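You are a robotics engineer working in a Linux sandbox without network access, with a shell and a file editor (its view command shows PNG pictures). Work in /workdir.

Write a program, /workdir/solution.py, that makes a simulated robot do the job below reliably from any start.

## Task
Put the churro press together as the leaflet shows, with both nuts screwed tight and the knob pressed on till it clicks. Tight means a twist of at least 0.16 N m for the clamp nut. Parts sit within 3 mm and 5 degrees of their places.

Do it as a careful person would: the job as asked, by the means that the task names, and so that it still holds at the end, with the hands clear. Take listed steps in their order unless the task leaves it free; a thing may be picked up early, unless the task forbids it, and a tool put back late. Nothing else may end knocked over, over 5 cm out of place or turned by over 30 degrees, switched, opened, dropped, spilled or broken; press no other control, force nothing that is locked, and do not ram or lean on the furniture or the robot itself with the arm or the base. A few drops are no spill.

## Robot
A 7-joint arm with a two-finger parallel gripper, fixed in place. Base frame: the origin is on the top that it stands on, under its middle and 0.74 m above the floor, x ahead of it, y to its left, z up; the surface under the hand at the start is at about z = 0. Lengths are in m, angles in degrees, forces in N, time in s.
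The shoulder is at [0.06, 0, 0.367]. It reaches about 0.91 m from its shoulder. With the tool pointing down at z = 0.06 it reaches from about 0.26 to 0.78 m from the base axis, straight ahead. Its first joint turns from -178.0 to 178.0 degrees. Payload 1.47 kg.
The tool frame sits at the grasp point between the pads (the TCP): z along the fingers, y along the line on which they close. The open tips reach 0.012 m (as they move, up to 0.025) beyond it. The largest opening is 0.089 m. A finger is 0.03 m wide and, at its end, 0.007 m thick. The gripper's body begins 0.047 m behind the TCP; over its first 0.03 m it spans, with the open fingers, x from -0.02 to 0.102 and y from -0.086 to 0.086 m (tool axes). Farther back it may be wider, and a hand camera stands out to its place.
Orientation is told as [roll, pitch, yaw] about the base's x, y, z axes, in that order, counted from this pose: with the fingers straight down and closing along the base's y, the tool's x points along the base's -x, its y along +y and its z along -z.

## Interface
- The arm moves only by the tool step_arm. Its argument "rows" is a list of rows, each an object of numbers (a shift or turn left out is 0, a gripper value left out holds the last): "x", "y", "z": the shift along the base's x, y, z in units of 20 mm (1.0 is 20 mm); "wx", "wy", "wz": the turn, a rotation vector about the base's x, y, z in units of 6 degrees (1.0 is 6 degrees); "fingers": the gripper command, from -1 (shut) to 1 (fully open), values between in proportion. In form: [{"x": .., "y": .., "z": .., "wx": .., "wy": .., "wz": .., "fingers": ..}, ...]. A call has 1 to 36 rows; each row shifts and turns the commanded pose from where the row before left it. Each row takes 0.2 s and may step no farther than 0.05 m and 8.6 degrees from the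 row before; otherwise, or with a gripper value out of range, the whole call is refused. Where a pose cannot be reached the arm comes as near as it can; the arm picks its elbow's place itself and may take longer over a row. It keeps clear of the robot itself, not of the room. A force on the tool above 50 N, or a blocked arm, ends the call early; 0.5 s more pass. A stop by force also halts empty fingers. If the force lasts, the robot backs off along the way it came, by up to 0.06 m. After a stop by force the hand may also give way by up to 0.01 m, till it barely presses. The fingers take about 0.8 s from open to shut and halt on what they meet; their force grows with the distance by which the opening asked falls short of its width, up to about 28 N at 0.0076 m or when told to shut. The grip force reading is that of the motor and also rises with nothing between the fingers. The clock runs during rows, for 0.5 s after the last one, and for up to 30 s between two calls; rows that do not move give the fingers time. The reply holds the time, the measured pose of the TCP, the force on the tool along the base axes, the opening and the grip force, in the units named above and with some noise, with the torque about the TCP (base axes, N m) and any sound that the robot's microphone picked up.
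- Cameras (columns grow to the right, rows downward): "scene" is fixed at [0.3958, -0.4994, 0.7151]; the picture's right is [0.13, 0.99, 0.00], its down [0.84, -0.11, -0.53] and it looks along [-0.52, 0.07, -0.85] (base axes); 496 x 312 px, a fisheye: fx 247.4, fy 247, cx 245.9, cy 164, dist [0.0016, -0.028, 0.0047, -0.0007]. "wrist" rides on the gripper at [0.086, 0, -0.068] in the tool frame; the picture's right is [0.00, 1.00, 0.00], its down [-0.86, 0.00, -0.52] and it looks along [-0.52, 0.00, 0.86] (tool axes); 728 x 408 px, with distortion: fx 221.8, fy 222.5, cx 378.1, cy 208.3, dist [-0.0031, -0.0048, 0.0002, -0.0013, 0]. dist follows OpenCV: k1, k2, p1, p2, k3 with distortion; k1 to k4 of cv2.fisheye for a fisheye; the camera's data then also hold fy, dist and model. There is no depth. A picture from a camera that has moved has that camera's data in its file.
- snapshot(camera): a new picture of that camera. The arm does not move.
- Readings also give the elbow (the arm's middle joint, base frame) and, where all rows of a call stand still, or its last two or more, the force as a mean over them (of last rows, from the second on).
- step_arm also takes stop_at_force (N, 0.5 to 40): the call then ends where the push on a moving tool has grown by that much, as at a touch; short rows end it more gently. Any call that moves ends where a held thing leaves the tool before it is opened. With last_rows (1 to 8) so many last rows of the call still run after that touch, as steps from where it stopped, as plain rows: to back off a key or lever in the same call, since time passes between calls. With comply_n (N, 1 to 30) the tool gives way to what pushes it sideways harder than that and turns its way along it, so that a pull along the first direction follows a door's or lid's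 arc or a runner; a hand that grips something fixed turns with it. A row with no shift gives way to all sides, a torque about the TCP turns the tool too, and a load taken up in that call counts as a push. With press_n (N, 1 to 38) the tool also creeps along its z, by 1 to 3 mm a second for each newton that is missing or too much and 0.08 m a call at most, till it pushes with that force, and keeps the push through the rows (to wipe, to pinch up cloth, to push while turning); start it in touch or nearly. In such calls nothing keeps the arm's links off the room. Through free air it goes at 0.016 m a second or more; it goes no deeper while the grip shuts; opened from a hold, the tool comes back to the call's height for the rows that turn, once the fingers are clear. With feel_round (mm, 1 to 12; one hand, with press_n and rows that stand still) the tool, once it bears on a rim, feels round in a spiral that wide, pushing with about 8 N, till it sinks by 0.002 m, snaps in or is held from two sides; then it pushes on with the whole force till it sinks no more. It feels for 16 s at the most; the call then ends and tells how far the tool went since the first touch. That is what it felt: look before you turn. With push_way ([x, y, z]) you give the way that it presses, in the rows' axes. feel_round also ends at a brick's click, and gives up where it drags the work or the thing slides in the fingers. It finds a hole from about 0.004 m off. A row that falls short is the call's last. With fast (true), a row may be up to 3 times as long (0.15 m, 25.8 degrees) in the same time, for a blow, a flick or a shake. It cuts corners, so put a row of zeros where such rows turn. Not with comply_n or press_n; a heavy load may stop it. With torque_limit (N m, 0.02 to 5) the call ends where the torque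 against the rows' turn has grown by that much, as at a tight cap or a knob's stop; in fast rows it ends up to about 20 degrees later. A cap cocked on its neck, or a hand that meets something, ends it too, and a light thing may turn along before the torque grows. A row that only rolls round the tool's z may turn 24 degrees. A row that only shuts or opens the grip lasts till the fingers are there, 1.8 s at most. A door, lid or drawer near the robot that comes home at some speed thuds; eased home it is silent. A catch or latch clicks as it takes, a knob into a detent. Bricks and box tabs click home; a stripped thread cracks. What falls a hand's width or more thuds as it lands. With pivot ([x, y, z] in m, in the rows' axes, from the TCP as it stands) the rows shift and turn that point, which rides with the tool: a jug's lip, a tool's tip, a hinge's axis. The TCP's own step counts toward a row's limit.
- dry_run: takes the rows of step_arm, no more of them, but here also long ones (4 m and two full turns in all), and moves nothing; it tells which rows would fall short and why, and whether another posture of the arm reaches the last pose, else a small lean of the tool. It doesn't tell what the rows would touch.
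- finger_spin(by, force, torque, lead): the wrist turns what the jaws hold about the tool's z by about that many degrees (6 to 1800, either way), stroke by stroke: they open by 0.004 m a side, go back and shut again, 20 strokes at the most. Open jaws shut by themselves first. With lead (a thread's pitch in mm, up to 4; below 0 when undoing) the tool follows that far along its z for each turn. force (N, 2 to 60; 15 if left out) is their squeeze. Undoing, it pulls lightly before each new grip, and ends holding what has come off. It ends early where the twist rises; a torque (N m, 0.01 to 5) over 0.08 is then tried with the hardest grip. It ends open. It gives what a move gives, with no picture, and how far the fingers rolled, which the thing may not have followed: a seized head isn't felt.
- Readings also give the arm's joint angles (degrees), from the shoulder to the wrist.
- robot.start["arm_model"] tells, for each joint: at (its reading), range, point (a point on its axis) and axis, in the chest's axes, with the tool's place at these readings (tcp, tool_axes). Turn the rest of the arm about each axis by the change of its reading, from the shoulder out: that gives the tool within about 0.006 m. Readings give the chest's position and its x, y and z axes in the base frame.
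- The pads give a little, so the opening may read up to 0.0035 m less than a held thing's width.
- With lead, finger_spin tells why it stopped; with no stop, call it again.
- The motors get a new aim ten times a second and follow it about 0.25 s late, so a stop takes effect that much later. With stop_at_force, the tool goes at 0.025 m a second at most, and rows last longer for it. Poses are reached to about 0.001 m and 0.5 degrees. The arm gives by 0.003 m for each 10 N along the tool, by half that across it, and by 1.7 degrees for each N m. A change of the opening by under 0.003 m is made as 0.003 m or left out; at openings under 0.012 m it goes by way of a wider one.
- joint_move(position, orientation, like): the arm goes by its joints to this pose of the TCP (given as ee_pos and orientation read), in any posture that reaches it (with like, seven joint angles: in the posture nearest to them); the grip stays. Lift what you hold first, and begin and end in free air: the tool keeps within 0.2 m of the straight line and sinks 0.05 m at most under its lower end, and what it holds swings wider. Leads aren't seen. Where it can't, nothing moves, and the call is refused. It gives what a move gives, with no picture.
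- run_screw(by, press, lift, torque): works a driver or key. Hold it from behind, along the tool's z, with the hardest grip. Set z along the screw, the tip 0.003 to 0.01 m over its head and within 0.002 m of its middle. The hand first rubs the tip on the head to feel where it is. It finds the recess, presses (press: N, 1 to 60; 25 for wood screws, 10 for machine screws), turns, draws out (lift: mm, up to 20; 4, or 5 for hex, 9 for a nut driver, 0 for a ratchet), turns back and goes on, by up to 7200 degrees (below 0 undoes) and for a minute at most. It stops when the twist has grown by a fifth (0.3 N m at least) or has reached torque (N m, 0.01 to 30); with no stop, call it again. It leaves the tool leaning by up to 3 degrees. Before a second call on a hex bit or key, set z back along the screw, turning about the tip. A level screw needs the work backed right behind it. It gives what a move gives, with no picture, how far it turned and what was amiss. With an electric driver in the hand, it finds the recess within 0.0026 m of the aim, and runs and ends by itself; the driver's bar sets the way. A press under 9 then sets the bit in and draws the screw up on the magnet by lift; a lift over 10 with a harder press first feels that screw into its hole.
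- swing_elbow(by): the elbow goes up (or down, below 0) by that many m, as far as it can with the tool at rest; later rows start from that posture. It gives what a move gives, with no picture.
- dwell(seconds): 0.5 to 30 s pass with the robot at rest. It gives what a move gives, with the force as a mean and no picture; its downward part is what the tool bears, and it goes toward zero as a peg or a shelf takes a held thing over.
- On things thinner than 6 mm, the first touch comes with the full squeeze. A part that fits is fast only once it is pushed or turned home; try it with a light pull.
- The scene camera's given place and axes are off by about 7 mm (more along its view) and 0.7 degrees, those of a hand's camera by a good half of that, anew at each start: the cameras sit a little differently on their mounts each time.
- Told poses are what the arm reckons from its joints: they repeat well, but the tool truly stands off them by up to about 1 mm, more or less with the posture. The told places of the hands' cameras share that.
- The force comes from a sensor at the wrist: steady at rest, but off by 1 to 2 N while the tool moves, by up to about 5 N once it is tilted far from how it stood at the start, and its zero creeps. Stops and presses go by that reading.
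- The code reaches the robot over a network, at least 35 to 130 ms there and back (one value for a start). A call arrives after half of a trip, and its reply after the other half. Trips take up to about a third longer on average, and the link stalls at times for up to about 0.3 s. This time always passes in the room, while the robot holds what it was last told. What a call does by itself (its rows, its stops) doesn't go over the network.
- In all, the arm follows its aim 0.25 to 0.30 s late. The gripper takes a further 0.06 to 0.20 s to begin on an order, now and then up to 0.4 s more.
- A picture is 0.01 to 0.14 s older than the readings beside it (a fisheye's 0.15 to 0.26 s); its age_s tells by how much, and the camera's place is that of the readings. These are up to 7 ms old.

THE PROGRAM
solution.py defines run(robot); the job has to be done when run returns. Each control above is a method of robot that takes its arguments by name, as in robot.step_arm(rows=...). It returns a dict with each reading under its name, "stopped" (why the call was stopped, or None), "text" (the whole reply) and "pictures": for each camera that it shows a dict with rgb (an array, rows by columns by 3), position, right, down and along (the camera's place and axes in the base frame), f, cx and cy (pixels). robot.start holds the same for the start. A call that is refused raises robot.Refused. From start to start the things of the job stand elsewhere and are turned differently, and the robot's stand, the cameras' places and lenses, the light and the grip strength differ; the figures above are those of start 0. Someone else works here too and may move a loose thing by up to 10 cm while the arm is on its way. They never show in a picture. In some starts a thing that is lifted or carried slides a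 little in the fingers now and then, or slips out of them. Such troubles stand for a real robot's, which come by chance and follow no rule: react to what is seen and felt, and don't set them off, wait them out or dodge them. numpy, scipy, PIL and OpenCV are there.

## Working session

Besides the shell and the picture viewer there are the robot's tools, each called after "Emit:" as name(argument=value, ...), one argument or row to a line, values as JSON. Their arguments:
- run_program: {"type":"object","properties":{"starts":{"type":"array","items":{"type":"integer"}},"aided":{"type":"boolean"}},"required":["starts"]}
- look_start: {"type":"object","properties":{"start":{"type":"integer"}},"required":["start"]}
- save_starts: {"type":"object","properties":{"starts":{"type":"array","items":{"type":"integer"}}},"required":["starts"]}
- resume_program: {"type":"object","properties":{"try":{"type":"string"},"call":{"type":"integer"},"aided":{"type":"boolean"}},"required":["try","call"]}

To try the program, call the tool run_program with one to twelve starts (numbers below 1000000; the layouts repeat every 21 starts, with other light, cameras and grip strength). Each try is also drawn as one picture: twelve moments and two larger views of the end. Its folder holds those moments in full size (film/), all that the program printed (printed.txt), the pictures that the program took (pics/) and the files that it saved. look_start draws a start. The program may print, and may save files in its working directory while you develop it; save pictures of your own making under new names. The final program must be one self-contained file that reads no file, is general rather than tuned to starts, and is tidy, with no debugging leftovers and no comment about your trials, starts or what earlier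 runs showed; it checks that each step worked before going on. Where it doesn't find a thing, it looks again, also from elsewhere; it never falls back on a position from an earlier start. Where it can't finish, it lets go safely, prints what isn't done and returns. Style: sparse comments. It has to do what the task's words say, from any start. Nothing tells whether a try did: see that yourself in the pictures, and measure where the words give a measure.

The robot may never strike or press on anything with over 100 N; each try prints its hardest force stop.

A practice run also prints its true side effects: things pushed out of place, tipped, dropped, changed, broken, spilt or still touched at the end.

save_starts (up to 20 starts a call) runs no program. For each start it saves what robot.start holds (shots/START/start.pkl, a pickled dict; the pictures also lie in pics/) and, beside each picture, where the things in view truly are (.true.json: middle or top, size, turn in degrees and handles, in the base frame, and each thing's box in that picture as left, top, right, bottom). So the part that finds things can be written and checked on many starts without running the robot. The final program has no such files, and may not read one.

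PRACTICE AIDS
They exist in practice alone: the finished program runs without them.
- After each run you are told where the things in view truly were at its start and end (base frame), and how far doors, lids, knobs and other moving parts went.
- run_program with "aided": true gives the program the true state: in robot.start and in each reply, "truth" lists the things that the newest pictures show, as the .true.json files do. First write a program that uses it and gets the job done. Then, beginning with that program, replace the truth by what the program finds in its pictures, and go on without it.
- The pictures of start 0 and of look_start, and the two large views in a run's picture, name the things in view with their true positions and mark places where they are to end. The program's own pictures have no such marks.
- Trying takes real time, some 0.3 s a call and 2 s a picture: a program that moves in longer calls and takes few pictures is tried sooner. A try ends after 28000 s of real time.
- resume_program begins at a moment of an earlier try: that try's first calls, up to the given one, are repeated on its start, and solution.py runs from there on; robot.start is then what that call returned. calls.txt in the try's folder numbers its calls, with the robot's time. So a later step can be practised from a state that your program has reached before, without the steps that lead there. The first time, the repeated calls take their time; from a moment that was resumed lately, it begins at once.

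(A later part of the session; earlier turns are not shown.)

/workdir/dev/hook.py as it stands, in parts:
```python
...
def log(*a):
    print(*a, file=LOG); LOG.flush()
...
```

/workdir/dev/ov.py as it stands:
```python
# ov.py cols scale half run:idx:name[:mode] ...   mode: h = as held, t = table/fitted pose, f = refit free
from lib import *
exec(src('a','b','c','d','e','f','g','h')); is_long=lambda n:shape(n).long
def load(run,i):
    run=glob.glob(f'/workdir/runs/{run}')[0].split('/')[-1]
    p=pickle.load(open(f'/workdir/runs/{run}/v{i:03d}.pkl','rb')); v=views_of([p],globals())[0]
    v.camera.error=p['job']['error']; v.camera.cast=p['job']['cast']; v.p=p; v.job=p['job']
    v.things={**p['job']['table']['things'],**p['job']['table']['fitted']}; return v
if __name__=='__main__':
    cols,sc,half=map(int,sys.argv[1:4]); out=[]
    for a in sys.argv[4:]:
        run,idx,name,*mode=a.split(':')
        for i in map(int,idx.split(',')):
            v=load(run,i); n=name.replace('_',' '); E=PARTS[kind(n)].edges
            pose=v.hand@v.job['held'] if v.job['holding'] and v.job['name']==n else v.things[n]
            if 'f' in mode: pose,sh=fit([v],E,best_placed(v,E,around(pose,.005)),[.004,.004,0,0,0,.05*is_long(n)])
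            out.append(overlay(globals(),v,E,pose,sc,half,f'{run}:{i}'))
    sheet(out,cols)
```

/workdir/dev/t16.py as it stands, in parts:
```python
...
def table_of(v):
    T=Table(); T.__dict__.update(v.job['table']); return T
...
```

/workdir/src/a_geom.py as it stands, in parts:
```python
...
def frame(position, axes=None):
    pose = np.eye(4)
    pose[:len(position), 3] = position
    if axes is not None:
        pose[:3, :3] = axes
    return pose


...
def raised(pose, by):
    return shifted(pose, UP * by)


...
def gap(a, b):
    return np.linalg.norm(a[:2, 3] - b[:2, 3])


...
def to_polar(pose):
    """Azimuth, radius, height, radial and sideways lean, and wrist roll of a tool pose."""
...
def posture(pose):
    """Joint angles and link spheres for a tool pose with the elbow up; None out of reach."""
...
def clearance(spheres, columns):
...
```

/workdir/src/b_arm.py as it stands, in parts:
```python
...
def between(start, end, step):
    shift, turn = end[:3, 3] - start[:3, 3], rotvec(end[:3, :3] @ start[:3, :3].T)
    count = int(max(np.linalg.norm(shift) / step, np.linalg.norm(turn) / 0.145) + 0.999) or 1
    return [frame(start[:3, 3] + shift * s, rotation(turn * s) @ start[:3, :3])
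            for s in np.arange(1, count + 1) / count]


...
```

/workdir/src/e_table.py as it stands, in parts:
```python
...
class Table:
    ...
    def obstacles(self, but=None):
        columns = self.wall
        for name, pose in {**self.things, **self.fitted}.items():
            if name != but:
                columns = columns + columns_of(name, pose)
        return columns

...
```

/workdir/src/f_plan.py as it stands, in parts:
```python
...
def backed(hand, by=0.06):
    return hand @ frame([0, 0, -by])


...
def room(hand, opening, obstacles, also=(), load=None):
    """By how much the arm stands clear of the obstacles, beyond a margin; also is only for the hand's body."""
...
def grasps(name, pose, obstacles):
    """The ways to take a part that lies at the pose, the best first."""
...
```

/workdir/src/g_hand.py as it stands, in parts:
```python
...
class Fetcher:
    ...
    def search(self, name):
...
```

```bash
cd /workdir; cat > dev/mv.py <<'E'
# mv.py run : when did things move, by truth
import sys,pickle,glob,numpy as np
run=glob.glob('/workdir/runs/'+sys.argv[1])[0]; last={}
for f in sorted(glob.glob(run+'/v*.pkl')):
    p=pickle.load(open(f,'rb')); seen={}
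    for t in p['truth'] or []:
        n=t['name']
        if n=='clamp nut': continue
        c=np.array(t['centre']); 
        if n in last and (np.linalg.norm(c-last[n][0])>0.003 or abs(t.get('tilt',0)-last[n][1])>5) and (len(sys.argv)<3 or any(a in n for a in sys.argv[2:])): print(f[-8:-4],n,last[n][0],'->',c,t['yaw'],t.get('tilt',0),'since',last[n][2],'held' if p['job']['holding'] else '')
        last[n]=(c,t.get('tilt',0),f[-8:-4])
E
python3 dev/mv.py 029_start34 stand nozzle knob; ./L 029_start34 '> fit_part knob' 130 190 | grep -v "  fit\|joint t"
```

```text
v029 nozzle holder [0.295 0.142 0.022] -> [ 0.469 -0.129  0.135] 93.0 0 since v028 held
v030 nozzle holder [ 0.469 -0.129  0.135] -> [ 0.47  -0.129  0.095] 92.0 0 since v029 held
v034 star nozzle [ 0.586 -0.024  0.019] -> [ 0.595 -0.096  0.019] 142.0 180 since v033 
v058 star nozzle [ 0.596 -0.096  0.019] -> [ 0.369 -0.337  0.016] 142.0 59 since v057 
v063 star nozzle [ 0.368 -0.336  0.016] -> [ 0.436 -0.448  0.019] 84.0 0 since v062 
v066 star nozzle [ 0.436 -0.448  0.019] -> [ 0.47  -0.129  0.133] 146.0 0 since v065 held
v067 star nozzle [ 0.47  -0.129  0.133] -> [ 0.471 -0.13   0.082] 145.0 0 since v066 
v136 press stand [ 0.469 -0.129  0.122] -> [ 0.485 -0.111  0.122] -19.0 0 since v135 
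v136 nozzle holder [ 0.469 -0.129  0.095] -> [ 0.484 -0.111  0.095] 106.0 0 since v135 
v136 star nozzle [ 0.47  -0.129  0.082] -> [ 0.485 -0.112  0.082] 156.0 0 since v135 
v138 palm knob [ 0.801 -0.338  0.017] -> [ 0.608 -0.386  0.017] 0.0 0 since v137 
v141 palm knob [ 0.608 -0.387  0.017] -> [ 0.468 -0.129  0.301] 17.0 0 since v140 held
v142 palm knob [ 0.468 -0.129  0.301] -> [ 0.468 -0.129  0.263] 17.0 0 since v141 held
v143 palm knob [ 0.468 -0.129  0.263] -> [-0.008 -0.139  0.021] 64.0 60 since v142 
> fit_part knob
> take knob
> hover_over knob ()
   #621 step_ 12 t 1423.0 [0.7512, -0.3488, 0.2807] [-0.2, 46.1, -165.0] F [0.4, -0.2, 0.2] M [0.02, 0.03, 0.03] op 0.06 0.1 
   #623 picture v128
   #624 step_ 1 t 1425.0 [0.7514, -0.3489, 0.2803] [0.1, 45.7, -164.8] F [0.2, -0.2, 0.1] M [0.01, 0.01, 0.02] op 0.06 0.2 
   #625 step_ 6 6 t 1433.8 [0.7515, -0.3489, 0.0812] [0.1, 45.8, -164.8] F [0.1, -0.2, 0.1] M [0.01, 0.01, 0.02] op 0.06 0.1 
   #626 picture v129
> locate (v128 v129) knob
< locate <801.5 -336.5 0.0 h-0.0 t0.0>
   #627 step_ 6 t 1437.2 [0.7507, -0.3491, 0.2794] [0.1, 45.7, -164.8] F [0.2, -0.2, 0.3] M [0.01, 0.04, 0.02] op 0.06 0.0 
< hover_over None
> hover_over knob ()
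   #629 step_ 12 t 1441.3 [0.7441, -0.3207, 0.3798] [-0.2, 53.9, 164.7] F [0.3, -0.1, -0.1] M [0.0, 0.0, 0.0] op 0.06 0.1 
   #630 picture v130
   #631 step_ 1 t 1442.2 [0.7441, -0.3207, 0.3798] [-0.2, 53.9, 164.7] F [0.4, -0.1, 0.0] M [0.0, 0.01, -0.01] op 0.06 0.1 
   #632 step_ 9 6 t 1452.3 [0.7527, -0.3221, 0.1765] [-0.7, 56.0, 164.0] F [0.3, 0.2, -0.1] M [-0.02, -0.02, -0.03] op 0.06 0.1 ['the forearm leant on something, up to 58 N', 'hardest press 
! hover_over Failed the arm met something on its way down
! take Failed the arm met something on its way down
> mend knob
   #633 dwell 1 t 1453.8 [0.7523, -0.3222, 0.1764] [-0.7, 56.0, 164.1] F [0.2, -0.1, 0.1] M [0.01, 0.01, -0.01] op 0.06 0.0 ['the forearm leant on something, up to 14 N', 'hardest press of b
> follow_stand
   #634 step_ 5 t 1455.6 [0.7512, -0.3232, 0.224] [-0.6, 55.8, 164.1] F [0.3, -0.2, 0.1] M [0.02, 0.02, -0.01] op 0.06 0.0 ['the forearm leant on something, up to 5 N', 'hardest press of bas
   #635 step_ 13 t 1459.0 [0.6608, -0.2808, 0.3774] [0.2, -0.2, 164.5] F [0.2, -0.4, 0.2] M [0.06, 0.01, -0.01] op 0.06 0.0 ['hardest press of base, trunk or arm so far: 57 N', 'stops so far
   #636 step_ 1 t 1460.3 [0.6609, -0.2805, 0.3783] [0.2, -0.2, 164.6] F [0.2, -0.3, 0.2] M [0.05, 0.02, 0.0] op 0.0888 0.1 ['hardest press of base, trunk or arm so far: 57 N', 'stops so far:
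   #638 step_ 14 t 1465.1 [0.5302, -0.1686, 0.3313] [0.2, 0.1, 61.2] F [0.1, -0.1, 0.4] M [0.03, 0.0, -0.01] op 0.0888 0.0 ['hardest press of base, trunk or arm so far: 57 N', 'stops so far:
   #640 step_ 7 t 1468.2 [0.4688, -0.1291, 0.3098] [-0.1, 0.1, 17.1] F [0.1, -0.3, 0.3] M [0.07, -0.01, 0.0] op 0.0888 0.0 ['hardest press of base, trunk or arm so far: 57 N', 'stops so far:
   #641 step_ 2 6 t 1469.2 [0.4689, -0.1291, 0.3099] [0.0, 0.1, 17.2] F [0.1, -0.3, 0.3] M [0.05, -0.01, -0.01] op 0.0888 0.0 ['hardest press of base, trunk or arm so far: 57 N', 'stops so f
   #642 picture v131
   #643 step_ 12 t 1472.3 [0.469, -0.1287, 0.3105] [0.2, 0.0, 97.2] F [0.2, -0.1, 0.2] M [0.02, 0.01, -0.01] op 0.0888 0.0 ['hardest press of base, trunk or arm so far: 57 N', 'stops so far:
   #644 step_ 2 6 t 1473.3 [0.469, -0.1288, 0.3104] [0.2, 0.0, 97.1] F [0.2, -0.2, 0.2] M [0.03, 0.01, 0.0] op 0.0888 0.1 ['hardest press of base, trunk or arm so far: 57 N', 'stops so far: 
   #645 picture v132
   #646 step_ 14 t 1476.9 [0.4688, -0.1289, 0.31] [-0.1, 0.0, -163.1] F [0.3, -0.1, 0.3] M [0.02, 0.01, -0.01] op 0.0888 0.0 ['hardest press of base, trunk or arm so far: 57 N', 'stops so fa
   #647 step_ 2 6 t 1477.9 [0.4688, -0.1289, 0.31] [-0.1, 0.0, -163.2] F [0.2, -0.2, 0.3] M [0.03, 0.01, -0.01] op 0.0888 0.0 ['hardest press of base, trunk or arm so far: 57 N', 'stops so f
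   #648 picture v133
   #649 step_ 12 t 1481.0 [0.4686, -0.129, 0.3106] [-0.2, 0.0, -83.2] F [0.0, -0.2, 0.0] M [0.04, -0.01, -0.01] op 0.0888 0.0 ['hardest press of base, trunk or arm so far: 57 N', 'stops so f
   #651 step_ 2 6 t 1483.1 [0.4689, -0.1285, 0.3098] [-0.2, 0.0, -83.2] F [0.1, -0.3, 0.1] M [0.05, 0.0, -0.01] op 0.0888 0.2 ['hardest press of base, trunk or arm so far: 57 N', 'stops so f
   #652 picture v134
< follow_stand None
< mend False
> take knob
> hover_over knob ()
   #654 step_ 14 t 1487.0 [0.6237, -0.2246, 0.3799] [22.6, 19.3, -140.1] F [0.2, 0.0, -0.2] M [0.0, 0.0, -0.01] op 0.0888 0.0 ['hardest press of base, trunk or arm so far: 57 N', 'stops so f
   #655 step_ 11 t 1489.9 [0.7437, -0.3219, 0.3801] [-0.2, 54.0, 164.7] F [0.3, 0.0, 0.0] M [0.0, 0.0, -0.02] op 0.0888 0.0 ['hardest press of base, trunk or arm so far: 57 N', 'stops so far
   #656 picture v135
   #657 step_ 1 t 1491.5 [0.7436, -0.3218, 0.38] [-0.2, 54.0, 164.7] F [0.3, -0.1, 0.0] M [0.01, 0.01, -0.01] op 0.06 0.1 ['hardest press of base, trunk or arm so far: 57 N', 'stops so far: 
   #658 step_ 9 6 t 1504.8 [0.7424, -0.3242, 0.0733] [0.1, 54.1, 164.8] F [0.2, -0.1, -0.1] M [0.0, -0.01, -0.01] op 0.06 0.1 ['the forearm leant on something, up to 33 N', 'hardest press of
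   #659 picture v136
> locate (v135 v136) knob
< locate <801.7 -336.0 0.0 h-0.0 t0.0>
< hover_over (<791.1 -333.2 38.1 h165.0 t126.0> False)
> close_on knob (<791.1 -333.2 38.1 h165.0 t126.0> False)
   #660 step_ 1 t 1506.3 [0.7559, -0.3232, 0.0643] [-0.2, 54.0, 164.9] F [0.3, -0.2, -0.1] M [0.01, 0.0, 0.01] op 0.06 0.0 ['the wrist leant on something, up to 9 N', 'hardest press of base,
   #661 step_ 13 4 t 1509.6 [0.7901, -0.3331, 0.0382] [-0.1, 54.0, 164.9] F [0.2, -0.1, 0.0] M [0.01, -0.01, 0.0] op 0.06 0.1 ['hardest press of base, trunk or arm so far: 57 N', 'stops so f
   #662 step_ 1 t 1510.8 [0.7903, -0.3332, 0.0386] [-0.1, 54.0, 164.9] F [0.3, -0.1, 0.2] M [0.01, -0.02, -0.01] op 0.0476 27.1 ['hardest press of base, trunk or arm so far: 57 N', 'stops so
   #663 picture v137
   #664 step_ 5 t 1512.5 [0.7903, -0.3333, 0.0829] [-0.1, 53.9, 164.9] F [0.3, -0.1, -0.4] M [0.01, 0.01, -0.01] op 0.0476 26.8 ['hardest press of base, trunk or arm so far: 57 N', 'stops so
< close_on True <-26.0 0.8 32.8 h171.0 t126.1>
> set_down
> spot_for_held 0
< spot_for_held (<600.1 -377.3 40.3 h145.0 t126.1> ((<791.1 -333.2 83.1 h165.0 t126.0> <791.1 -333.2 113.1 h165.0 t126.0> <791
   #667 step_ 14 t 1516.1 [0.5996, -0.3779, 0.1606] [0.1, 53.9, 144.8] F [0.5, 0.0, -0.6] M [-0.01, 0.0, -0.05] op 0.0476 27.6 ['hardest press of base, trunk or arm so far: 57 N', 'stops so 
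   #668 step_ 3 4 t 1520.5 [0.5991, -0.3777, 0.0655] [0.0, 53.9, 144.7] F [0.1, 0.0, -0.3] M [0.02, 0.0, -0.02] op 0.0476 26.8 ['hardest press of base, trunk or arm so far: 57 N', 'stops so 
   #669 step_ 7 2 t 1522.5 [0.5995, -0.3778, 0.0461] [0.0, 53.9, 144.7] F [0.1, 0.0, -0.2] M [0.02, 0.01, -0.02] op 0.0476 27.1 ['hardest press of base, trunk or arm so far: 57 N', 'stops so
   #670 step_ 13 1.5 t 1525.8 [0.5994, -0.3777, 0.0392] [0.0, 53.9, 144.7] F [0.3, -0.3, 0.6] M [0.01, -0.03, -0.01] op 0.0476 27.2 ['hardest press of base, trunk or arm so far: 57 N', 'stop
   #671 step_ 1 t 1527.1 [0.5994, -0.3776, 0.0392] [0.0, 53.9, 144.7] F [0.1, -0.1, 0.2] M [0.02, 0.01, -0.01] op 0.0604 0.0 ['hardest press of base, trunk or arm so far: 57 N', 'stops so fa
   #672 dwell 0.5 t 1528.2 [0.5994, -0.3777, 0.0392] [0.0, 53.9, 144.7] F [0.1, 0.0, 0.0] M [0.0, -0.01, -0.02] op 0.0604 0.0 ['hardest press of base, trunk or arm so far: 57 N', 'stops so f
   #673 step_ 4 t 1529.6 [0.5593, -0.3493, 0.0745] [-0.1, 53.9, 144.7] F [0.3, -0.1, 0.0] M [0.0, 0.0, -0.03] op 0.0604 0.1 ['hardest press of base, trunk or arm so far: 57 N', 'stops so far
< set_down None
> hover_over knob ()
   #674 step_ 5 t 1531.2 [0.56, -0.3495, 0.1239] [-0.1, 53.9, 144.7] F [0.2, 0.0, -0.2] M [-0.01, -0.02, -0.04] op 0.0604 0.0 ['hardest press of base, trunk or arm so far: 57 N', 'stops so f
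   #675 step_ 15 t 1535.8 [0.5598, -0.3496, 0.3797] [0.0, 0.3, 144.6] F [0.2, -0.3, 0.3] M [0.05, 0.01, -0.01] op 0.0604 0.0 ['hardest press of base, trunk or arm so far: 57 N', 'stops so fa
   #676 step_ 1 t 1537.0 [0.5598, -0.3496, 0.3796] [0.0, 0.3, 144.6] F [0.2, -0.3, 0.3] M [0.05, 0.01, -0.01] op 0.0888 0.2 ['hardest press of base, trunk or arm so far: 57 N', 'stops so far
   #679 step_ 4 t 1539.8 [0.6083, -0.3854, 0.2806] [0.0, 0.1, 144.6] F [0.2, -0.3, 0.4] M [0.05, 0.01, -0.01] op 0.0888 0.1 ['hardest press of base, trunk or arm so far: 57 N', 'stops so far
   #680 picture v138
   #681 step_ 1 t 1541.2 [0.6081, -0.3852, 0.2801] [0.0, 0.0, 144.7] F [0.1, -0.2, 0.2] M [0.05, 0.0, -0.01] op 0.06 0.0 ['hardest press of base, trunk or arm so far: 57 N', 'stops so far: 1
   #682 step_ 6 6 t 1549.3 [0.6078, -0.3852, 0.0974] [0.0, 0.0, 144.7] F [0.1, -0.3, 0.1] M [0.06, -0.01, -0.01] op 0.06 0.0 ['hardest press of base, trunk or arm so far: 57 N', 'stops so fa
   #683 picture v139
> locate (v138 v139) knob
< locate <608.4 -385.5 0.0 h-20.3 t0.0>
< hover_over (<608.4 -385.5 37.1 h144.7 t180.0> True)
> close_on knob (<608.4 -385.5 37.1 h144.7 t180.0> True)
   #684 step_ 1 t 1551.0 [0.6085, -0.3856, 0.0827] [0.0, 0.0, 144.7] F [-0.1, -0.3, 0.1] M [0.05, -0.04, -0.01] op 0.06 0.1 ['hardest press of base, trunk or arm so far: 57 N', 'stops so far
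   #685 step_ 13 4 t 1554.2 [0.6085, -0.3856, 0.0363] [0.0, 0.0, 144.7] F [0.0, -0.2, 0.2] M [0.04, -0.03, -0.01] op 0.06 0.0 ['hardest press of base, trunk or arm so far: 57 N', 'stops so f
   #686 step_ 1 t 1555.4 [0.6084, -0.3856, 0.0364] [0.0, 0.0, 144.7] F [-0.2, -0.1, 0.8] M [0.04, -0.04, -0.01] op 0.048 27.2 ['hardest press of base, trunk or arm so far: 57 N', 'stops so f
   #687 picture v140
   #688 step_ 5 t 1557.1 [0.6083, -0.3855, 0.0815] [0.0, 0.0, 144.7] F [0.1, -0.2, -0.3] M [0.05, -0.01, -0.01] op 0.048 26.5 ['hardest press of base, trunk or arm so far: 57 N', 'stops so f
< close_on True <-0.6 0.8 36.7 h165.0 t179.9>
< take None
> put_in knob
> turn_for knob
< turn_for 3.665
   #690 step_ 14 t 1560.7 [0.5521, -0.2432, 0.2908] [0.1, -0.1, 153.2] F [0.0, -0.1, 0.0] M [0.02, -0.02, -0.01] op 0.048 26.9 ['hardest press of base, trunk or arm so far: 57 N', 'stops so 
   #691 step_ 9 t 1563.1 [0.4687, -0.1286, 0.3203] [0.1, -0.3, 161.9] F [0.1, -0.3, -0.1] M [0.06, -0.02, -0.01] op 0.048 26.7 ['hardest press of base, trunk or arm so far: 57 N', 'stops so 
   #692 step_ 2 6 t 1564.2 [0.469, -0.1288, 0.3204] [0.1, -0.3, 161.9] F [0.2, -0.3, 0.0] M [0.06, 0.0, -0.01] op 0.048 27.0 ['hardest press of base, trunk or arm so far: 57 N', 'stops so fa
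> check_held
   #693 picture v141
< check_held False <-0.6 0.8 36.7 h165.0 t179.9>
   #694 step_ 4 t 1565.7 [0.469, -0.1288, 0.308] [0.1, -0.3, 161.9] F [0.1, -0.4, 0.0] M [0.07, -0.01, -0.01] op 0.048 27.0 ['hardest press of base, trunk or arm so far: 57 N', 'stops so far
> lower <467.9 -129.0 248.0 h-3.0 t0.0> 0.26 0.25
   #695 step_ 19 2.5 t 1570.1 [0.4683, -0.1285, 0.2832] [0.2, 0.2, 161.9] F [0.0, -0.2, 0.2] M [0.05, -0.02, 0.0] op 0.048 26.7 ['hardest press of base, trunk or arm so far: 57 N', 'stops so
< lower None <467.6 -129.2 246.5 h-3.1 t0.3>
> check_held
   #696 picture v142
< check_held False <-0.6 0.8 36.7 h165.0 t179.9>
> press_on
   #697 step_ 10 16 t 1572.8 [0.4721, -0.1289, 0.2822] [-0.7, 1.1, 162.0] F [-1.6, 0.2, 15.3] M [0.38, -0.24, 0.04] op 0.048 26.7 ['hardest press of base, trunk or arm so far: 57 N', 'stops 
   #698 step_ 10 24 t 1575.5 [0.473, -0.1295, 0.2819] [-1.0, 1.5, 162.2] F [-3.4, 0.7, 23.4] M [0.59, -0.31, 0.08] op 0.048 27.8 ['hardest press of base, trunk or arm so far: 57 N', 'stops s
   #699 step_ 10 34 t 1578.1 [0.4731, -0.1296, 0.2815] [-1.5, 1.7, 162.5] F [-8.5, 2.7, 32.7] M [0.82, -0.36, 0.21] op 0.048 27.5 ['hardest press of base, trunk or arm so far: 57 N', 'stops 
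! press_on Failed the knob does not click
! put_in Failed the knob does not click
> mend knob
   #700 dwell 1 t 1579.6 [0.4731, -0.1296, 0.2815] [-1.5, 1.7, 162.5] F [-8.7, 2.6, 32.8] M [0.82, -0.35, 0.21] op 0.048 26.4 ['hardest press of base, trunk or arm so far: 57 N', 'stops so f
> put_away
   #701 step_ 6 6 t 1581.5 [0.4683, -0.1282, 0.2879] [0.0, 0.1, 162.1] F [0.0, -0.3, 0.0] M [0.06, -0.03, 0.0] op 0.048 27.1 ['hardest press of base, trunk or arm so far: 57 N', 'stops so fa
   #702 step_ 1 t 1582.7 [0.4683, -0.1283, 0.2879] [0.0, 0.1, 162.1] F [-0.1, -0.2, 0.3] M [0.05, -0.03, 0.0] op 0.06 0.1 ['heard: thud', 'hardest press of base, trunk or arm so far: 57 N', 
< put_away None
```

```bash
cd /workdir; grep -E "#(621|625|627|629|632|655|658|661|667|670) " runs/029_start34/log.txt | sed -E 's/ F \[.*J /J /' | cut -c1-330; cd dev; cat > t25.py <<'E'
from t16 import *
v=load('029_start34',130); T=table_of(v); print(T.things.keys())
ob=T.obstacles(but='knob')
for g in grasps('knob',T.things['knob'],ob)[:8]:
    h=g.hand; print(h[:3,3], np.degrees(to_polar(h)[[0,3,4,5]]).round(), posture(h).joints.round(), 'room %.3f'%room(h,0.06,ob), 'arm %.3f'%clearance(posture(h).spheres,ob), [round(clearance(posture(raised(backed(h),z)).spheres,ob),3) for z in (0,.05,.1,.15)])
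print(v.job['table']['things']['knob'], T.wall)
E
python3 t25.py
```

```text
   #621 step_ 12 t 1423.0 [0.7512, -0.3488, 0.2807] [-0.2, 46.1, -165.0]J [-44, 48, 18, 71, 37, 37, -76] 
   #625 step_ 6 6 t 1433.8 [0.7515, -0.3489, 0.0812] [0.1, 45.8, -164.8]J [-37, 68, 9, 63, 58, 30, -98] 
   #627 step_ 6 t 1437.2 [0.7507, -0.3491, 0.2794] [0.1, 45.7, -164.8]J [-34, 47, 2, 70, 51, 42, -82] 
   #629 step_ 12 t 1441.3 [0.7441, -0.3207, 0.3798] [-0.2, 53.9, 164.7]J [-19, 29, -4, 91, 53, 10, -56] 
   #632 step_ 9 6 t 1452.3 [0.7527, -0.3221, 0.1765] [-0.7, 56.0, 164.0]J [-57, 69, 59, 84, 50, -27, -97] ['the forearm leant on something, up to 58 N', 'hardest press of base, trunk or arm so far: 57 N', 'stops so far: 1', 'stop 7: the arm was blocked (forearm on something outside); the commanded pose is now the measured one']
   #655 step_ 11 t 1489.9 [0.7437, -0.3219, 0.3801] [-0.2, 54.0, 164.7]J [-28, 29, 7, 93, 42, 6, -48] ['hardest press of base, trunk or arm so far: 57 N', 'stops so far: 1']
   #658 step_ 9 6 t 1504.8 [0.7424, -0.3242, 0.0733] [0.1, 54.1, 164.8]J [-54, 77, 47, 84, 23, -26, -71] ['the forearm leant on something, up to 33 N', 'hardest press of base, trunk or arm so far: 57 N', 'stops so far: 1']
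   #661 step_ 13 4 t 1509.6 [0.7901, -0.3331, 0.0382] [-0.1, 54.0, 164.9]J [-41, 86, 38, 61, 26, -16, -68] ['hardest press of base, trunk or arm so far: 57 N', 'stops so far: 1']
   #667 step_ 14 t 1516.1 [0.5996, -0.3779, 0.1606] [0.1, 53.9, 144.8]J [-71, 58, 52, 115, 32, -45, -60] ['hardest press of base, trunk or arm so far: 57 N', 'stops so far: 1']
   #670 step_ 13 1.5 t 1525.8 [0.5994, -0.3777, 0.0392] [0.0, 53.9, 144.7]J [-68, 78, 46, 105, 16, -50, -57] ['hardest press of base, trunk or arm so far: 57 N', 'stops so far: 1', "stop 13: FORCE lies on the row's line, as far along as the tool got"]
dict_keys(['leaflet', 'stand', 'knob', 'rest'])
[ 0.7908 -0.3336  0.0381] [-25.  53.   9.  10.] [-33.  87.   0.  48. -60. -17.  48.] room 0.036 arm 0.048 [np.float64(0.017), np.float64(0.023), np.float64(0.036), np.float64(0.074)]
[ 0.7966 -0.3365  0.0395] [-25.  35.  16.  25.] [-26.  82.   0.  45.  42.  24. -61.] room -0.006 arm 0.002 [np.float64(0.032), np.float64(0.065), np.float64(0.096), np.float64(0.135)]
[ 0.7966 -0.3365  0.0395] [ -25.   35.   16. -155.] [-26.  82.   0.  45.  42.  24. 119.] room -0.006 arm 0.002 [np.float64(0.032), np.float64(0.065), np.float64(0.096), np.float64(0.135)]
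[[ 1.      0.      0.      0.8015]
 [ 0.      1.      0.     -0.3365]
 [ 0.      0.      1.      0.    ]
 [ 0.      0.      0.      1.    ]] [[np.float64(1.0954727421952792), np.float64(0.5171871422839496), np.float64(-0.7837507319471252), 2.0, 0.5, 0.0, 2, -1.0]]
```

```bash
cd /workdir/dev; cat > t26.py <<'E'
from ov import *
import re
rows=[]
for f in sorted(glob.glob('/workdir/runs/02[2-9]*/log.txt')):
    prev=None
    for l in open(f):
        m=re.search(r'#(\d+) (\w+) (.*?)t [\d.]+ (\[.*?\]) (\[.*?\]) F.* J (\[.*?\])',l)
        if not m: continue
        p,o,J=[np.array(eval(m.group(k))) for k in (4,5,6)]
        pose=frame(p,Rotation.from_euler('xyz',o,degrees=True).as_matrix()@np.diag([-1,1,-1]))
        if prev is not None and m.group(2)=='step_' and gap(prev[0],pose)<0.03 and abs(prev[0][2,3]-p[2])>0.08 and np.linalg.norm(prev[0][:3,:3]-pose[:3,:3])<0.1:
            P=[posture(q) for q in [prev[0]]+between(prev[0],pose,0.02)]
            j5=np.array([a.joints[4] if a else np.nan for a in P]); j6=np.array([a.joints[5] if a else np.nan for a in P])
            rows.append((abs(J[2]-prev[1][2]),f.split('/')[3],m.group(1),prev[1][2],J[2],np.degrees(to_polar(pose)[3:5]).round(),np.nanmin(abs(j6)).round(),j5[0].round(),j5[-1].round(),np.nanmax(abs(np.diff(j5))).round(1),np.isnan(j5).sum(),round(to_polar(pose)[1],2)))
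        prev=(pose,J)
rows.sort(key=lambda r:-r[0]); print(len(rows))
for r in rows[:32]: print(*r)
print('--- by dj5')
rows.sort(key=lambda r:-r[9])
for r in rows[:25]: print(*r)
E
python3 t26.py
```

```text
950
70 029_start36 149 2 -68 [-0.  0.] 38.0 0.0 0.0 0.0 0 0.2
63 029_start34 632 -4 59 [55. 10.] 7.0 49.0 -39.0 11.2 5 0.76
57 029_start36 425 62 119 [-0. -0.] 17.0 -0.0 -0.0 0.0 0 0.36
51 029_start36 117 -38 -89 [-0.  0.] 12.0 0.0 1.0 0.3 0 0.18
46 028_start28 259 -53 -99 [-19.  -6.] 33.0 -5.0 -9.0 1.3 0 0.2
40 029_start34 658 7 47 [53.  9.] 7.0 49.0 -31.0 8.6 6 0.76
32 028_start22 599 5 37 [29.  6.] 6.0 21.0 -30.0 22.6 3 0.52
31 029_start36 178 -3 -34 [ 0. -0.] 39.0 -0.0 -0.0 0.0 0 0.2
27 022_start29 68 -26 -53 [ 0. -0.] 7.0 -0.0 -1.0 0.4 0 0.22
27 024_start29 70 -26 -53 [-0.  0.] 8.0 -0.0 2.0 0.9 0 0.22
25 029_start36 370 -27 -52 [ 0. -0.] 8.0 -0.0 -1.0 0.5 0 0.23
19 029_start36 468 101 82 [-0.  0.] 33.0 0.0 1.0 0.0 0 0.54
18 024_start20 305 -22 -40 [ 0. -0.] 9.0 -0.0 -1.0 0.2 0 0.26
16 029_start36 161 -50 -34 [-0.  0.] 61.0 -0.0 0.0 0.0 0 0.22
15 029_start41 418 -25 -40 [0. 0.] 9.0 -0.0 0.0 0.0 0 0.26
13 029_start39 95 -2 -15 [-0.  0.] 6.0 0.0 1.0 0.8 0 0.21
13 029_start40 317 -1 12 [36. 11.] 13.0 23.0 50.0 2.5 0 0.78
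12 024_start20 2 72 60 [0. 0.] 57.0 0.0 0.0 0.0 0 0.4
12 029_start40 411 -10 2 [35. 15.] 18.0 32.0 53.0 2.0 0 0.78
10 023_start22 2 103 113 [0. 0.] 60.0 0.0 0.0 0.0 0 0.44
10 024_start22 2 103 113 [0. 0.] 60.0 0.0 0.0 0.0 0 0.44
10 024_start28 2 -111 -121 [0. 0.] 59.0 0.0 0.0 0.0 0 0.4
10 028_start22 2 103 113 [0. 0.] 60.0 0.0 0.0 0.0 0 0.44
10 028_start28 2 -111 -121 [0. 0.] 59.0 0.0 0.0 0.0 0 0.4
10 029_start36 189 -32 -22 [-0. -0.] 60.0 -0.0 -0.0 0.0 0 0.22
9 022_start25 352 0 9 [ 3. 10.] 12.0 11.0 53.0 8.3 0 0.36
9 026_start22 178 7 -2 [38. -1.] 3.0 -2.0 1.0 31.6 1 0.46
9 026_start22 226 -8 1 [ 7. 20.] 27.0 30.0 50.0 2.8 0 0.49
9 027_start22 31 1 10 [38. -0.] 6.0 nan 1.0 9.9 1 0.49
9 029_start35 2 -66 -57 [0. 0.] 60.0 0.0 0.0 0.0 0 0.41
9 029_start41 91 -19 -10 [11. 30.] 35.0 37.0 65.0 2.5 0 0.49
8 029_start34 337 4 -4 [  7. -19.] 24.0 -36.0 -54.0 3.5 0 0.46
--- by dj5
6 026_start22 214 -8 -2 [30. -0.] 1.0 -2.0 2.0 74.8 0 0.52
0 028_start33 159 0 0 [30.  0.] 1.0 1.0 -7.0 48.0 0 0.67
3 026_start22 282 2 -1 [20. -0.] 1.0 -1.0 9.0 38.5 0 0.49
9 026_start22 178 7 -2 [38. -1.] 3.0 -2.0 1.0 31.6 1 0.46
3 026_start22 121 0 3 [30.  0.] 0.0 1.0 -1.0 31.6 0 0.51
32 028_start22 599 5 37 [29.  6.] 6.0 21.0 -30.0 22.6 3 0.52
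2 027_start22 189 4 6 [30.  0.] 5.0 nan -0.0 13.2 1 0.49
63 029_start34 632 -4 59 [55. 10.] 7.0 49.0 -39.0 11.2 5 0.76
2 027_start22 33 10 12 [38. -0.] 6.0 1.0 nan 10.4 1 0.49
9 027_start22 31 1 10 [38. -0.] 6.0 nan 1.0 9.9 1 0.49
5 024_start33 102 -2 3 [30.  0.] 2.0 -13.0 -0.0 9.0 0 0.61
40 029_start34 658 7 47 [53.  9.] 7.0 49.0 -31.0 8.6 6 0.76
9 022_start25 352 0 9 [ 3. 10.] 12.0 11.0 53.0 8.3 0 0.36
2 029_start36 51 -1 -3 [-0. -1.] 4.0 -0.0 -8.0 5.7 0 0.22
2 029_start34 324 5 7 [-13.  15.] 30.0 12.0 26.0 4.2 0 0.2
1 025_start22 49 -2 -3 [ 65. -25.] 50.0 37.0 59.0 3.6 0 0.53
8 029_start34 337 4 -4 [  7. -19.] 24.0 -36.0 -54.0 3.5 0 0.46
4 029_start36 81 19 15 [  5. -30.] 33.0 -48.0 -67.0 3.5 0 0.35
5 029_start40 98 -2 -7 [  3. -20.] 33.0 -20.0 -38.0 3.4 0 0.35
2 023_start22 241 0 2 [-9.  4.] 17.0 4.0 14.0 3.0 0 0.28
9 026_start22 226 -8 1 [ 7. 20.] 27.0 30.0 50.0 2.8 0 0.49
3 027_start22 324 0 3 [-9.  4.] 17.0 4.0 14.0 2.8 0 0.28
5 029_start34 255 -9 -4 [11. 32.] 36.0 39.0 68.0 2.6 0 0.46
3 027_start22 343 -3 0 [ 0. -0.] 1.0 -0.0 -3.0 2.6 0 0.28
1 029_start40 85 1 0 [-16.  12.] 32.0 9.0 19.0 2.6 0 0.22
```

```bash
cd /workdir; grep -l "leant on" runs/02[2-9]*/log.txt; grep -h "leant on" runs/02[2-9]*/log.txt | grep -o "the [a-z ]* leant on[^']*" | sort | uniq -c | sort -rn | head; grep -oh "'[a-z][^':]*[:']" runs/02[89]*/log.txt | sed 's/[0-9.]\+/N/g' | sort | uniq -c | sort -rn | head -20; awk '/> fit_part/{print} / J /{ if (match($0,/J \[[^]]*\]/)) {s=substr($0,RSTART+3,RLENGTH-4); split(s,a,", "); if (a[3]>60||a[3]<-60) print $1,$2, substr($0,index($0,"["),26), s}}' runs/029_start36/log.txt | awk 'NR%4==0 || /fit_part/' | head -70
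```

```text
runs/029_start34/log.txt
      1 the wrist leant on something, up to 9 N
      1 the forearm leant on something, up to 58 N
      1 the forearm leant on something, up to 5 N
      1 the forearm leant on something, up to 33 N
      1 the forearm leant on something, up to 14 N
    134 'stops so far:
    134 'hardest press of base, trunk or arm so far:
     98 'strokes:
     98 'fingers rolled:
     25 'stopped:
     20 'stop N:
     19 'heard:
      9 'the tool went since the first touch:
      4 'the forearm leant on something, up to N N'
      1 'the wrist leant on something, up to N N'
> fit_part pan
> fit_part plate
#119 step_ [0.1986, -0.11, 0.1036] [0 8, -68, -89, 180, -89, 69, 112
#123 step_ [0.1988, -0.1094, 0.1641]  5, -85, -68, 180, -68, 85, 109
> fit_part holder
#152 step_ [0.22, -0.117, 0.1185] [0. 16, -65, -83, 176, -81, 66, 61
#157 step_ [0.2203, -0.1165, 0.1386]  13, -68, -75, 177, -74, 69, 59
> fit_part nozzle
> fit_part ring
> fit_part barrel
> fit_part plunger
> fit_part bar
> fit_part first nut
#372 step_ [0.0956, -0.2283, 0.0726]  2, -27, -106, 168, -81, 26, 94
> fit_part second nut
#427 step_ [0.2732, 0.2939, 0.0724] [ -60, -34, 123, 145, 64, 32, -51
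#433 step_ [0.3055, 0.0503, 0.1927] [ -136, 38, 142, 169, -31, 47, -26
#438 step_ [0.2412, -0.0412, 0.2722]  -148, 79, 143, 168, -36, 89, -36
#444 finge [0.2414, -0.0403, 0.266] [ -133, 90, 135, 167, -46, 100, 38
#448 finge [0.2414, -0.0407, 0.2613]  -156, 73, 146, 170, -32, 82, 168
#453 finge [0.2415, -0.0407, 0.2634]  -127, 98, 132, 166, -50, 107, 21
#458 step_ [0.2411, -0.0401, 0.2819]  -127, 94, 137, 164, -46, 106, 43
> fit_part collar
#462 step_ [0.275, -0.0483, 0.3796] [ -118, 80, 144, 145, -38, 109, 42
#468 step_ [0.3543, -0.4497, 0.0861]  -118, 86, 82, 106, -88, 81, 47
#474 step_ [0.3547, -0.4511, 0.0717]  -118, 87, 81, 105, -90, 81, 47
#479 step_ [0.2199, -0.1186, 0.3126]  -148, 88, 140, 158, -43, 105, 52
#485 step_ [0.2193, -0.1184, 0.26] [0 -153, 92, 131, 165, -51, 102, 51
> fit_part knob
```

```bash
cd /workdir; sed -n '/#366 /,/#380 /p;/#408 /,/#432 /p;/#458 /,/#468 /p' runs/029_start36/log.txt | grep "#\|REFUSED" | grep -v picture | sed -E 's/ F \[.*J /J /' | cut -c1-230
```

```text
   #366 dry every row is in reach
   #367 step_ 6 t 647.8 [0.0951, -0.225, 0.2799] [0.1, 0.0, 60.3]J [-52, -56, -27, 163, -23, 71, 60] 
   REFUSED joint_move it found no way there; nothing moved
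   #369 step_ 1 t 649.2 [0.0952, -0.2249, 0.2798] [0.1, 0.1, 60.3]J [-52, -56, -27, 163, -23, 71, 60] 
   #370 step_ 6 6 t 657.7 [0.0948, -0.2254, 0.0878] [0.1, 0.1, 60.3]J [-40, -6, -52, 176, -31, 10, 59] 
   #372 step_ 1 t 659.7 [0.0956, -0.2283, 0.0726] [0.2, 0.0, 60.3]J [2, -27, -106, 168, -81, 26, 94] 
   #373 step_ 13 4 t 662.9 [0.0953, -0.2286, 0.028] [0.1, 0.0, 59.9]J [17, -40, -125, 161, -101, 32, 108] 
   #374 step_ 1 t 664.3 [0.0953, -0.2286, 0.0281] [0.1, 0.0, 59.9]J [17, -40, -125, 161, -101, 32, 108] 
   #376 step_ 5 t 665.9 [0.0953, -0.2286, 0.0734] [0.1, 0.0, 59.9]J [3, -25, -106, 168, -79, 24, 93] 
   #377 dry every row is in reach
   #378 step_ 14 t 669.8 [0.113, -0.2261, 0.2229] [-0.1, 0.0, 82.1]J [-31, -60, -50, 168, -45, 69, 57] 
   REFUSED joint_move it found no way there; nothing moved
   #379 step_ 14 t 673.2 [0.153, -0.2163, 0.2837] [0.1, 0.2, 133.8]J [-13, -69, -44, 160, -41, 84, 19] 
   REFUSED joint_move it found no way there; nothing moved
   #380 step_ 13 t 676.5 [0.202, -0.1927, 0.3311] [0.0, 0.0, -160.0]J [11, -74, -42, 151, -40, 95, -28] 
   #408 step_ 1 t 805.8 [0.2041, -0.1914, 0.2633] [0.3, 0.3, -99.4]J [17, -87, -55, 159, -56, 99, -81] 
   #409 finge 600 15 0.25 1.5 t 850.7 [0.2015, -0.1918, 0.2628] [-0.1, 0.8, -158.9]J [4, -72, -51, 161, -47, 84, -32] ['fingers rolled: 600.0', 'strokes: 5']
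   #410 step_ 1 t 851.5 [0.204, -0.1911, 0.2607] [-0.3, 0.0, -159.0]J [5, -71, -51, 161, -47, 84, -31] 
   #411 finge 600 15 0.25 1.5 t 891.4 [0.2018, -0.192, 0.2581] [-0.5, 0.3, -102.7]J [13, -82, -55, 160, -54, 94, -80] ['fingers rolled: 362.0', 'strokes: 5', 'stopped: the twist at the wrist rose to the torque asked for']
   #412 step_ 3 t 892.5 [0.2016, -0.1918, 0.2782] [-0.5, 0.3, -102.7]J [14, -81, -51, 157, -50, 96, -81] 
   #413 step_ 1 t 893.5 [0.2016, -0.1918, 0.2781] [-0.5, 0.3, -102.7]J [14, -81, -51, 157, -50, 96, -81] 
   #414 step_ 3 t 894.7 [0.2017, -0.1918, 0.32] [-0.4, 0.2, -102.7]J [17, -79, -45, 152, -45, 100, -80] 
   #416 step_ 5 t 896.4 [0.2019, -0.1919, 0.3703] [-0.4, 0.3, -102.7]J [19, -76, -40, 144, -39, 104, -80] 
   #417 step_ 3 t 897.8 [0.2016, -0.1915, 0.3794] [-0.1, 0.0, -102.7]J [19, -75, -38, 143, -38, 105, -81] 
   #418 step_ 1 t 899.0 [0.2016, -0.1916, 0.3794] [-0.1, 0.0, -102.7]J [19, -75, -38, 143, -38, 105, -81] 
   #419 joint t 901.1 [0.2016, -0.1921, 0.3798] [-0.1, -0.2, -102.7]J [-50, -49, -2, 147, -2, 82, -129] 
   #420 dry every row is in reach
   #421 step_ 14 t 904.7 [0.3388, 0.1968, 0.2976] [0.2, -0.1, -116.9]J [-28, -42, 55, 142, 36, 70, -58] 
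   #422 step_ 4 t 906.4 [0.2719, 0.2944, 0.2793] [0.0, -0.1, -120.0]J [-16, -40, 62, 140, 38, 67, -37] 
   #424 step_ 1 t 907.7 [0.2721, 0.2941, 0.2792] [0.0, -0.1, -120.1]J [-16, -40, 62, 140, 38, 67, -37] 
   #425 step_ 6 6 t 916.2 [0.2732, 0.2945, 0.0874] [0.0, -0.1, -120.1]J [-56, -32, 119, 146, 60, 32, -49] 
   #427 step_ 1 t 917.1 [0.2732, 0.2939, 0.0724] [0.0, -0.1, -120.1]J [-60, -34, 123, 145, 64, 32, -51] 
   #428 step_ 13 4 t 920.4 [0.273, 0.2959, 0.0282] [0.0, -0.1, -120.1]J [-68, -41, 134, 141, 76, 30, -59] 
   #429 step_ 1 t 921.5 [0.273, 0.2958, 0.0283] [0.0, -0.1, -120.1]J [-68, -41, 134, 141, 75, 30, -59] 
   #431 step_ 5 t 923.2 [0.2729, 0.2951, 0.073] [0.0, -0.1, -120.1]J [-60, -34, 124, 145, 63, 31, -51] 
   #432 dry every row is in reach
   #458 step_ 1 t 1203.0 [0.2411, -0.0401, 0.2819] [0.3, 0.0, 178.8]J [-127, 94, 137, 164, -46, 106, 43] 
   #459 step_ 2 t 1204.0 [0.2409, -0.0407, 0.3218] [0.4, 0.1, 178.8]J [-124, 90, 143, 158, -40, 108, 43] 
   #461 step_ 5 t 1205.7 [0.2411, -0.0401, 0.3711] [0.4, 0.1, 178.8]J [-121, 85, 148, 150, -34, 111, 44] 
   #462 step_ 3 t 1206.9 [0.275, -0.0483, 0.3796] [-0.1, 0.1, 178.8]J [-118, 80, 144, 145, -38, 109, 42] 
   #463 step_ 1 t 1208.1 [0.2749, -0.0483, 0.3795] [-0.1, 0.1, 178.8]J [-118, 80, 144, 145, -38, 109, 42] 
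   REFUSED joint_move it found no way there; nothing moved
   #464 dry every row is in reach
   #465 step_ 14 t 1211.6 [0.3534, -0.4499, 0.2792] [-0.3, -0.2, 119.9]J [-118, 74, 101, 100, -72, 97, 45] 
   #467 step_ 1 t 1213.2 [0.3535, -0.4497, 0.2794] [-0.3, -0.1, 119.9]J [-118, 74, 101, 100, -72, 97, 45] 
   #468 step_ 6 6 t 1221.7 [0.3543, -0.4497, 0.0861] [-0.3, -0.1, 119.9]J [-118, 86, 82, 106, -88, 81, 47] 
```

```bash
cd /workdir; for r in 37 39 36 34; do echo "=== $r"; grep -B9 "< close_on False" runs/029_start$r/log.txt | grep -v picture | sed -E 's/ M \[[^]]*\]//; s/FORCE lies.*/FORCE/' | cut -c1-190; done
```

```text
=== 37
> locate (v17 v18) plate
  fit <186.7 -40.6 0.0 h68.9 t0.0> inhand <-7.3 18.7 91.9 h0.1 t168.2> 0.88
  fit <186.7 -40.6 0.0 h68.9 t0.0> inhand <-7.3 18.7 91.9 h0.1 t168.2> 0.88
< locate <186.7 -40.6 0.0 h68.9 t0.0>
< hover_over (<210.1 -50.7 30.6 h68.9 t168.4> ((0 -0.0228) 3.142 0.0083 0.002 0.016 True) False)
> close_on plate (<210.1 -50.7 30.6 h68.9 t168.4> ((0 -0.0228) 3.142 0.0083 0.002 0.016 True) False)
   #75 step_ 1 t 150.8 [0.2169, -0.0455, 0.0746] [6.3, 9.9, 70.0] F [-0.5, 0.2, 0.3] op 0.024 0.1 J [17, -7, -39, 179, -50, 19, 138] 
   #76 step_ 13 4 t 154.0 [0.2096, -0.05, 0.0323] [6.1, 10.1, 69.9] F [-0.7, 0.4, -0.3] op 0.024 0.0 J [25, 21, -46, 174, -64, -5, 154] ["stop 13: FORCE
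   #77 step_ 2 t 154.9 [0.2194, -0.0434, 0.0893] [6.1, 10.1, 69.9] F [-0.5, 0.6, -0.1] op 0.024 0.0 J [14, -14, -35, 180, -46, 26, 136] 
< close_on False <-0.0 -26.2 30.2 h-0.0 t179.7>
=== 39
> locate (v16 v17) plate
  fit <209.6 41.4 0.0 h147.5 t0.0> inhand <1.3 18.8 89.1 h0.3 t170.0> 0.79
  fit <209.6 41.4 0.0 h147.5 t0.0> inhand <1.3 18.8 89.1 h0.3 t170.0> 0.79
< locate <209.6 41.4 0.0 h147.5 t0.0>
< hover_over (<221.0 61.1 29.1 h147.5 t170.0> ((0 -0.0228) 3.142 0.0083 0.002 0.016 True) False)
> close_on plate (<221.0 61.1 29.1 h147.5 t170.0> ((0 -0.0228) 3.142 0.0083 0.002 0.016 True) False)
   #68 step_ 1 t 140.8 [0.2279, 0.0568, 0.0733] [-0.1, -10.0, 147.8] F [-0.1, -0.4, -0.2] op 0.024 0.1 J [5, -4, 18, 178, 41, 14, 15] 
   #69 step_ 13 4 t 143.9 [0.2201, 0.0615, 0.0337] [0.0, -10.3, 147.5] F [-1.1, 0.7, 4.2] op 0.024 0.0 J [-7, 18, 36, 171, 72, -2, -11] ["stop 13: FORCE
   #70 step_ 2 t 145.3 [0.2314, 0.0552, 0.0885] [-0.2, -9.8, 147.5] F [-0.2, -0.4, 0.1] op 0.024 0.1 J [1, -11, 20, 179, 35, 20, 19] 
< close_on False <0.3 26.5 31.3 h-180.0 t179.7>
--
> locate (v18 v19) plate
  fit <208.8 43.1 0.0 h147.8 t0.0> inhand <4.1 21.6 88.5 h-0.3 t170.1> 0.81
  fit <208.8 43.1 0.0 h147.8 t0.0> inhand <4.1 21.6 88.5 h-0.3 t170.1> 0.81
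< locate <208.8 43.1 0.0 h147.8 t0.0>
< hover_over (<220.1 62.9 29.1 h147.8 t170.0> ((0 -0.0228) 3.142 0.0083 0.002 0.016 True) False)
> close_on plate (<220.1 62.9 29.1 h147.8 t170.0> ((0 -0.0228) 3.142 0.0083 0.002 0.016 True) False)
   #81 step_ 1 t 166.5 [0.2274, 0.0589, 0.0731] [0.0, -10.0, 147.9] F [-0.2, -0.2, -0.6] op 0.0243 0.0 J [41, -4, -21, 179, 30, 13, 22] 
   #82 step_ 13 4 t 171.5 [0.2197, 0.0627, 0.0342] [0.0, -10.1, 147.9] F [0.0, -0.5, 1.4] op 0.0243 0.3 J [103, -39, -125, 169, -94, 30, 103] ["stop 13: FORCE
   #83 step_ 2 t 172.5 [0.229, 0.0574, 0.0885] [-0.1, -9.9, 147.9] F [-0.1, -0.6, -0.4] op 0.0243 0.0 J [72, -33, -88, 176, -64, 34, 81] 
< close_on False <0.3 26.5 31.3 h-180.0 t179.7>
=== 36
< locate <344.4 334.0 0.0 h-0.0 t0.0>
< hover_over (<344.4 334.0 24.9 h-135.0 t180.0> ((0 0) 0.7854 0.05 0.002 0.012 True) True)
> close_on ring (<344.4 334.0 24.9 h-135.0 t180.0> ((0 0) 0.7854 0.05 0.002 0.012 True) True)
   #200 step_ 1 t 388.9 [0.3448, 0.3337, 0.0692] [-0.1, -0.3, -135.2] F [-0.8, -0.2, -0.1] op 0.062 0.0 J [42, 25, 7, 134, -8, 21, 10] 
   #201 step_ 13 4 t 392.1 [0.3449, 0.3335, 0.026] [-0.1, 0.3, -134.7] F [-0.6, 0.0, 0.3] op 0.062 0.0 J [44, 33, 4, 133, -10, 14, 11] 
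   #202 step_ 1 t 393.3 [0.3449, 0.3335, 0.026] [-0.1, 0.3, -134.7] F [-0.6, 0.0, 0.4] op 0.0459 0.1 J [44, 33, 4, 133, -10, 14, 11] 
   #204 step_ 1 t 394.4 [0.3449, 0.3335, 0.0259] [-0.1, 0.3, -134.7] F [-0.7, 0.1, 0.3] op 0.062 0.1 J [44, 33, 4, 133, -10, 14, 11] 
   #205 step_ 2 t 395.6 [0.3449, 0.3337, 0.0858] [0.0, 0.3, -134.7] F [-0.8, 0.4, 0.4] op 0.062 0.1 J [41, 22, 8, 135, -7, 22, 10] 
< close_on False <0.3 -0.4 47.6 h165.1 t179.7>
=== 34
< locate <585.0 -23.3 0.0 h-0.0 t0.0>
< hover_over (<585.0 -23.3 47.9 h135.0 t180.0> ((0 0) 5.498 0.05 0.025 0.012 True) True)
> close_on nozzle (<585.0 -23.3 47.9 h135.0 t180.0> ((0 0) 5.498 0.05 0.025 0.012 True) True)
   #153 step_ 1 t 280.3 [0.5855, -0.0233, 0.0929] [0.3, -0.1, 135.1] F [-0.1, 0.6, 0.2] op 0.0616 0.1 J [-6, 32, 4, 115, -4, 33, 45] 
   #154 step_ 13 4 t 283.5 [0.5851, -0.0235, 0.0471] [-0.4, 0.2, 135.1] F [-0.1, 0.2, 0.1] op 0.0616 0.0 J [-6, 39, 3, 114, -4, 27, 45] 
   #155 step_ 1 t 284.8 [0.585, -0.0235, 0.0471] [-0.4, 0.2, 135.1] F [-0.1, 0.2, 0.0] op 0.0376 0.1 J [-6, 39, 3, 114, -4, 27, 45] 
   #157 step_ 1 t 286.1 [0.5851, -0.0235, 0.0471] [-0.4, 0.2, 135.1] F [-0.2, 0.3, 0.0] op 0.0616 0.0 J [-6, 39, 3, 114, -4, 27, 45] 
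   #158 step_ 2 t 287.1 [0.5842, -0.023, 0.1073] [-0.4, 0.2, 135.1] F [-0.1, 0.4, -0.4] op 0.0616 0.0 J [-6, 30, 4, 116, -3, 34, 44] 
< close_on False <0.2 1.0 46.9 h-149.9 t179.5>
--
   #203 step_ 6 6 t 367.8 [0.6269, -0.0951, 0.0817] [0.0, -30.2, -180.0] F [0.0, 0.2, 0.1] op 0.0677 0.0 J [-4, 69, -7, 49, 2, 92, -10] 
> locate (v47 v48) nozzle
< locate <595.0 -95.0 37.0 h-0.0 t180.0>
< hover_over (<597.3 -95.0 29.3 h-180.0 t150.0> ((0 0) 0 0.05 -0.005 0.018 False) False)
> close_on nozzle (<597.3 -95.0 29.3 h-180.0 t150.0> ((0 0) 0 0.05 -0.005 0.018 False) False)
   #205 step_ 1 t 369.8 [0.6189, -0.0951, 0.068] [0.0, -30.3, 180.0] F [-0.3, -0.1, -0.5] op 0.0677 0.1 J [-4, 68, -7, 54, 2, 89, -10] 
   #206 step_ 13 4 t 373.1 [0.5991, -0.095, 0.032] [0.4, -29.8, 179.9] F [0.0, 0.2, 0.8] op 0.0677 0.2 J [-4, 66, -7, 64, 2, 80, -10] ["stop 13: FORCE
   #207 step_ 2 t 374.9 [0.6273, -0.0951, 0.0804] [0.1, -30.1, -180.0] F [-0.1, 0.2, 0.0] op 0.0677 0.1 J [-5, 69, -7, 49, 2, 92, -9] 
< close_on False <0.2 1.0 46.9 h-149.9 t179.5>
--
   #213 step_ 6 6 t 391.6 [0.5866, -0.0638, 0.0805] [-0.2, -30.0, -75.0] F [0.0, 0.3, -0.1] op 0.0677 0.1 J [3, 35, -3, 116, -55, 34, -56] 
> locate (v49 v50) nozzle
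< locate <595.0 -95.0 37.0 h-0.0 t180.0>
< hover_over (<594.4 -92.7 29.3 h-75.0 t150.0> ((0 0) 1.833 0.05 -0.005 0.018 False) False)
> close_on nozzle (<594.4 -92.7 29.3 h-75.0 t150.0> ((0 0) 1.833 0.05 -0.005 0.018 False) False)
   #215 step_ 1 t 393.4 [0.5885, -0.071, 0.0671] [-0.2, -30.0, -75.0] F [0.0, 0.4, 0.1] op 0.0677 0.0 J [3, 37, -4, 115, -56, 33, -55] 
   #216 step_ 13 4 t 396.6 [0.5945, -0.0907, 0.0316] [-0.2, -30.0, -75.0] F [0.6, 0.5, 0.6] op 0.0677 0.1 J [2, 43, -6, 112, -59, 29, -54] ["stop 13: FORCE
   #217 step_ 2 t 397.8 [0.586, -0.0637, 0.0813] [-0.2, -30.0, -75.0] F [0.0, 0.4, -0.1] op 0.0677 0.0 J [3, 35, -3, 116, -55, 34, -56] 
< close_on False <0.2 1.0 46.9 h-149.9 t179.5>
```

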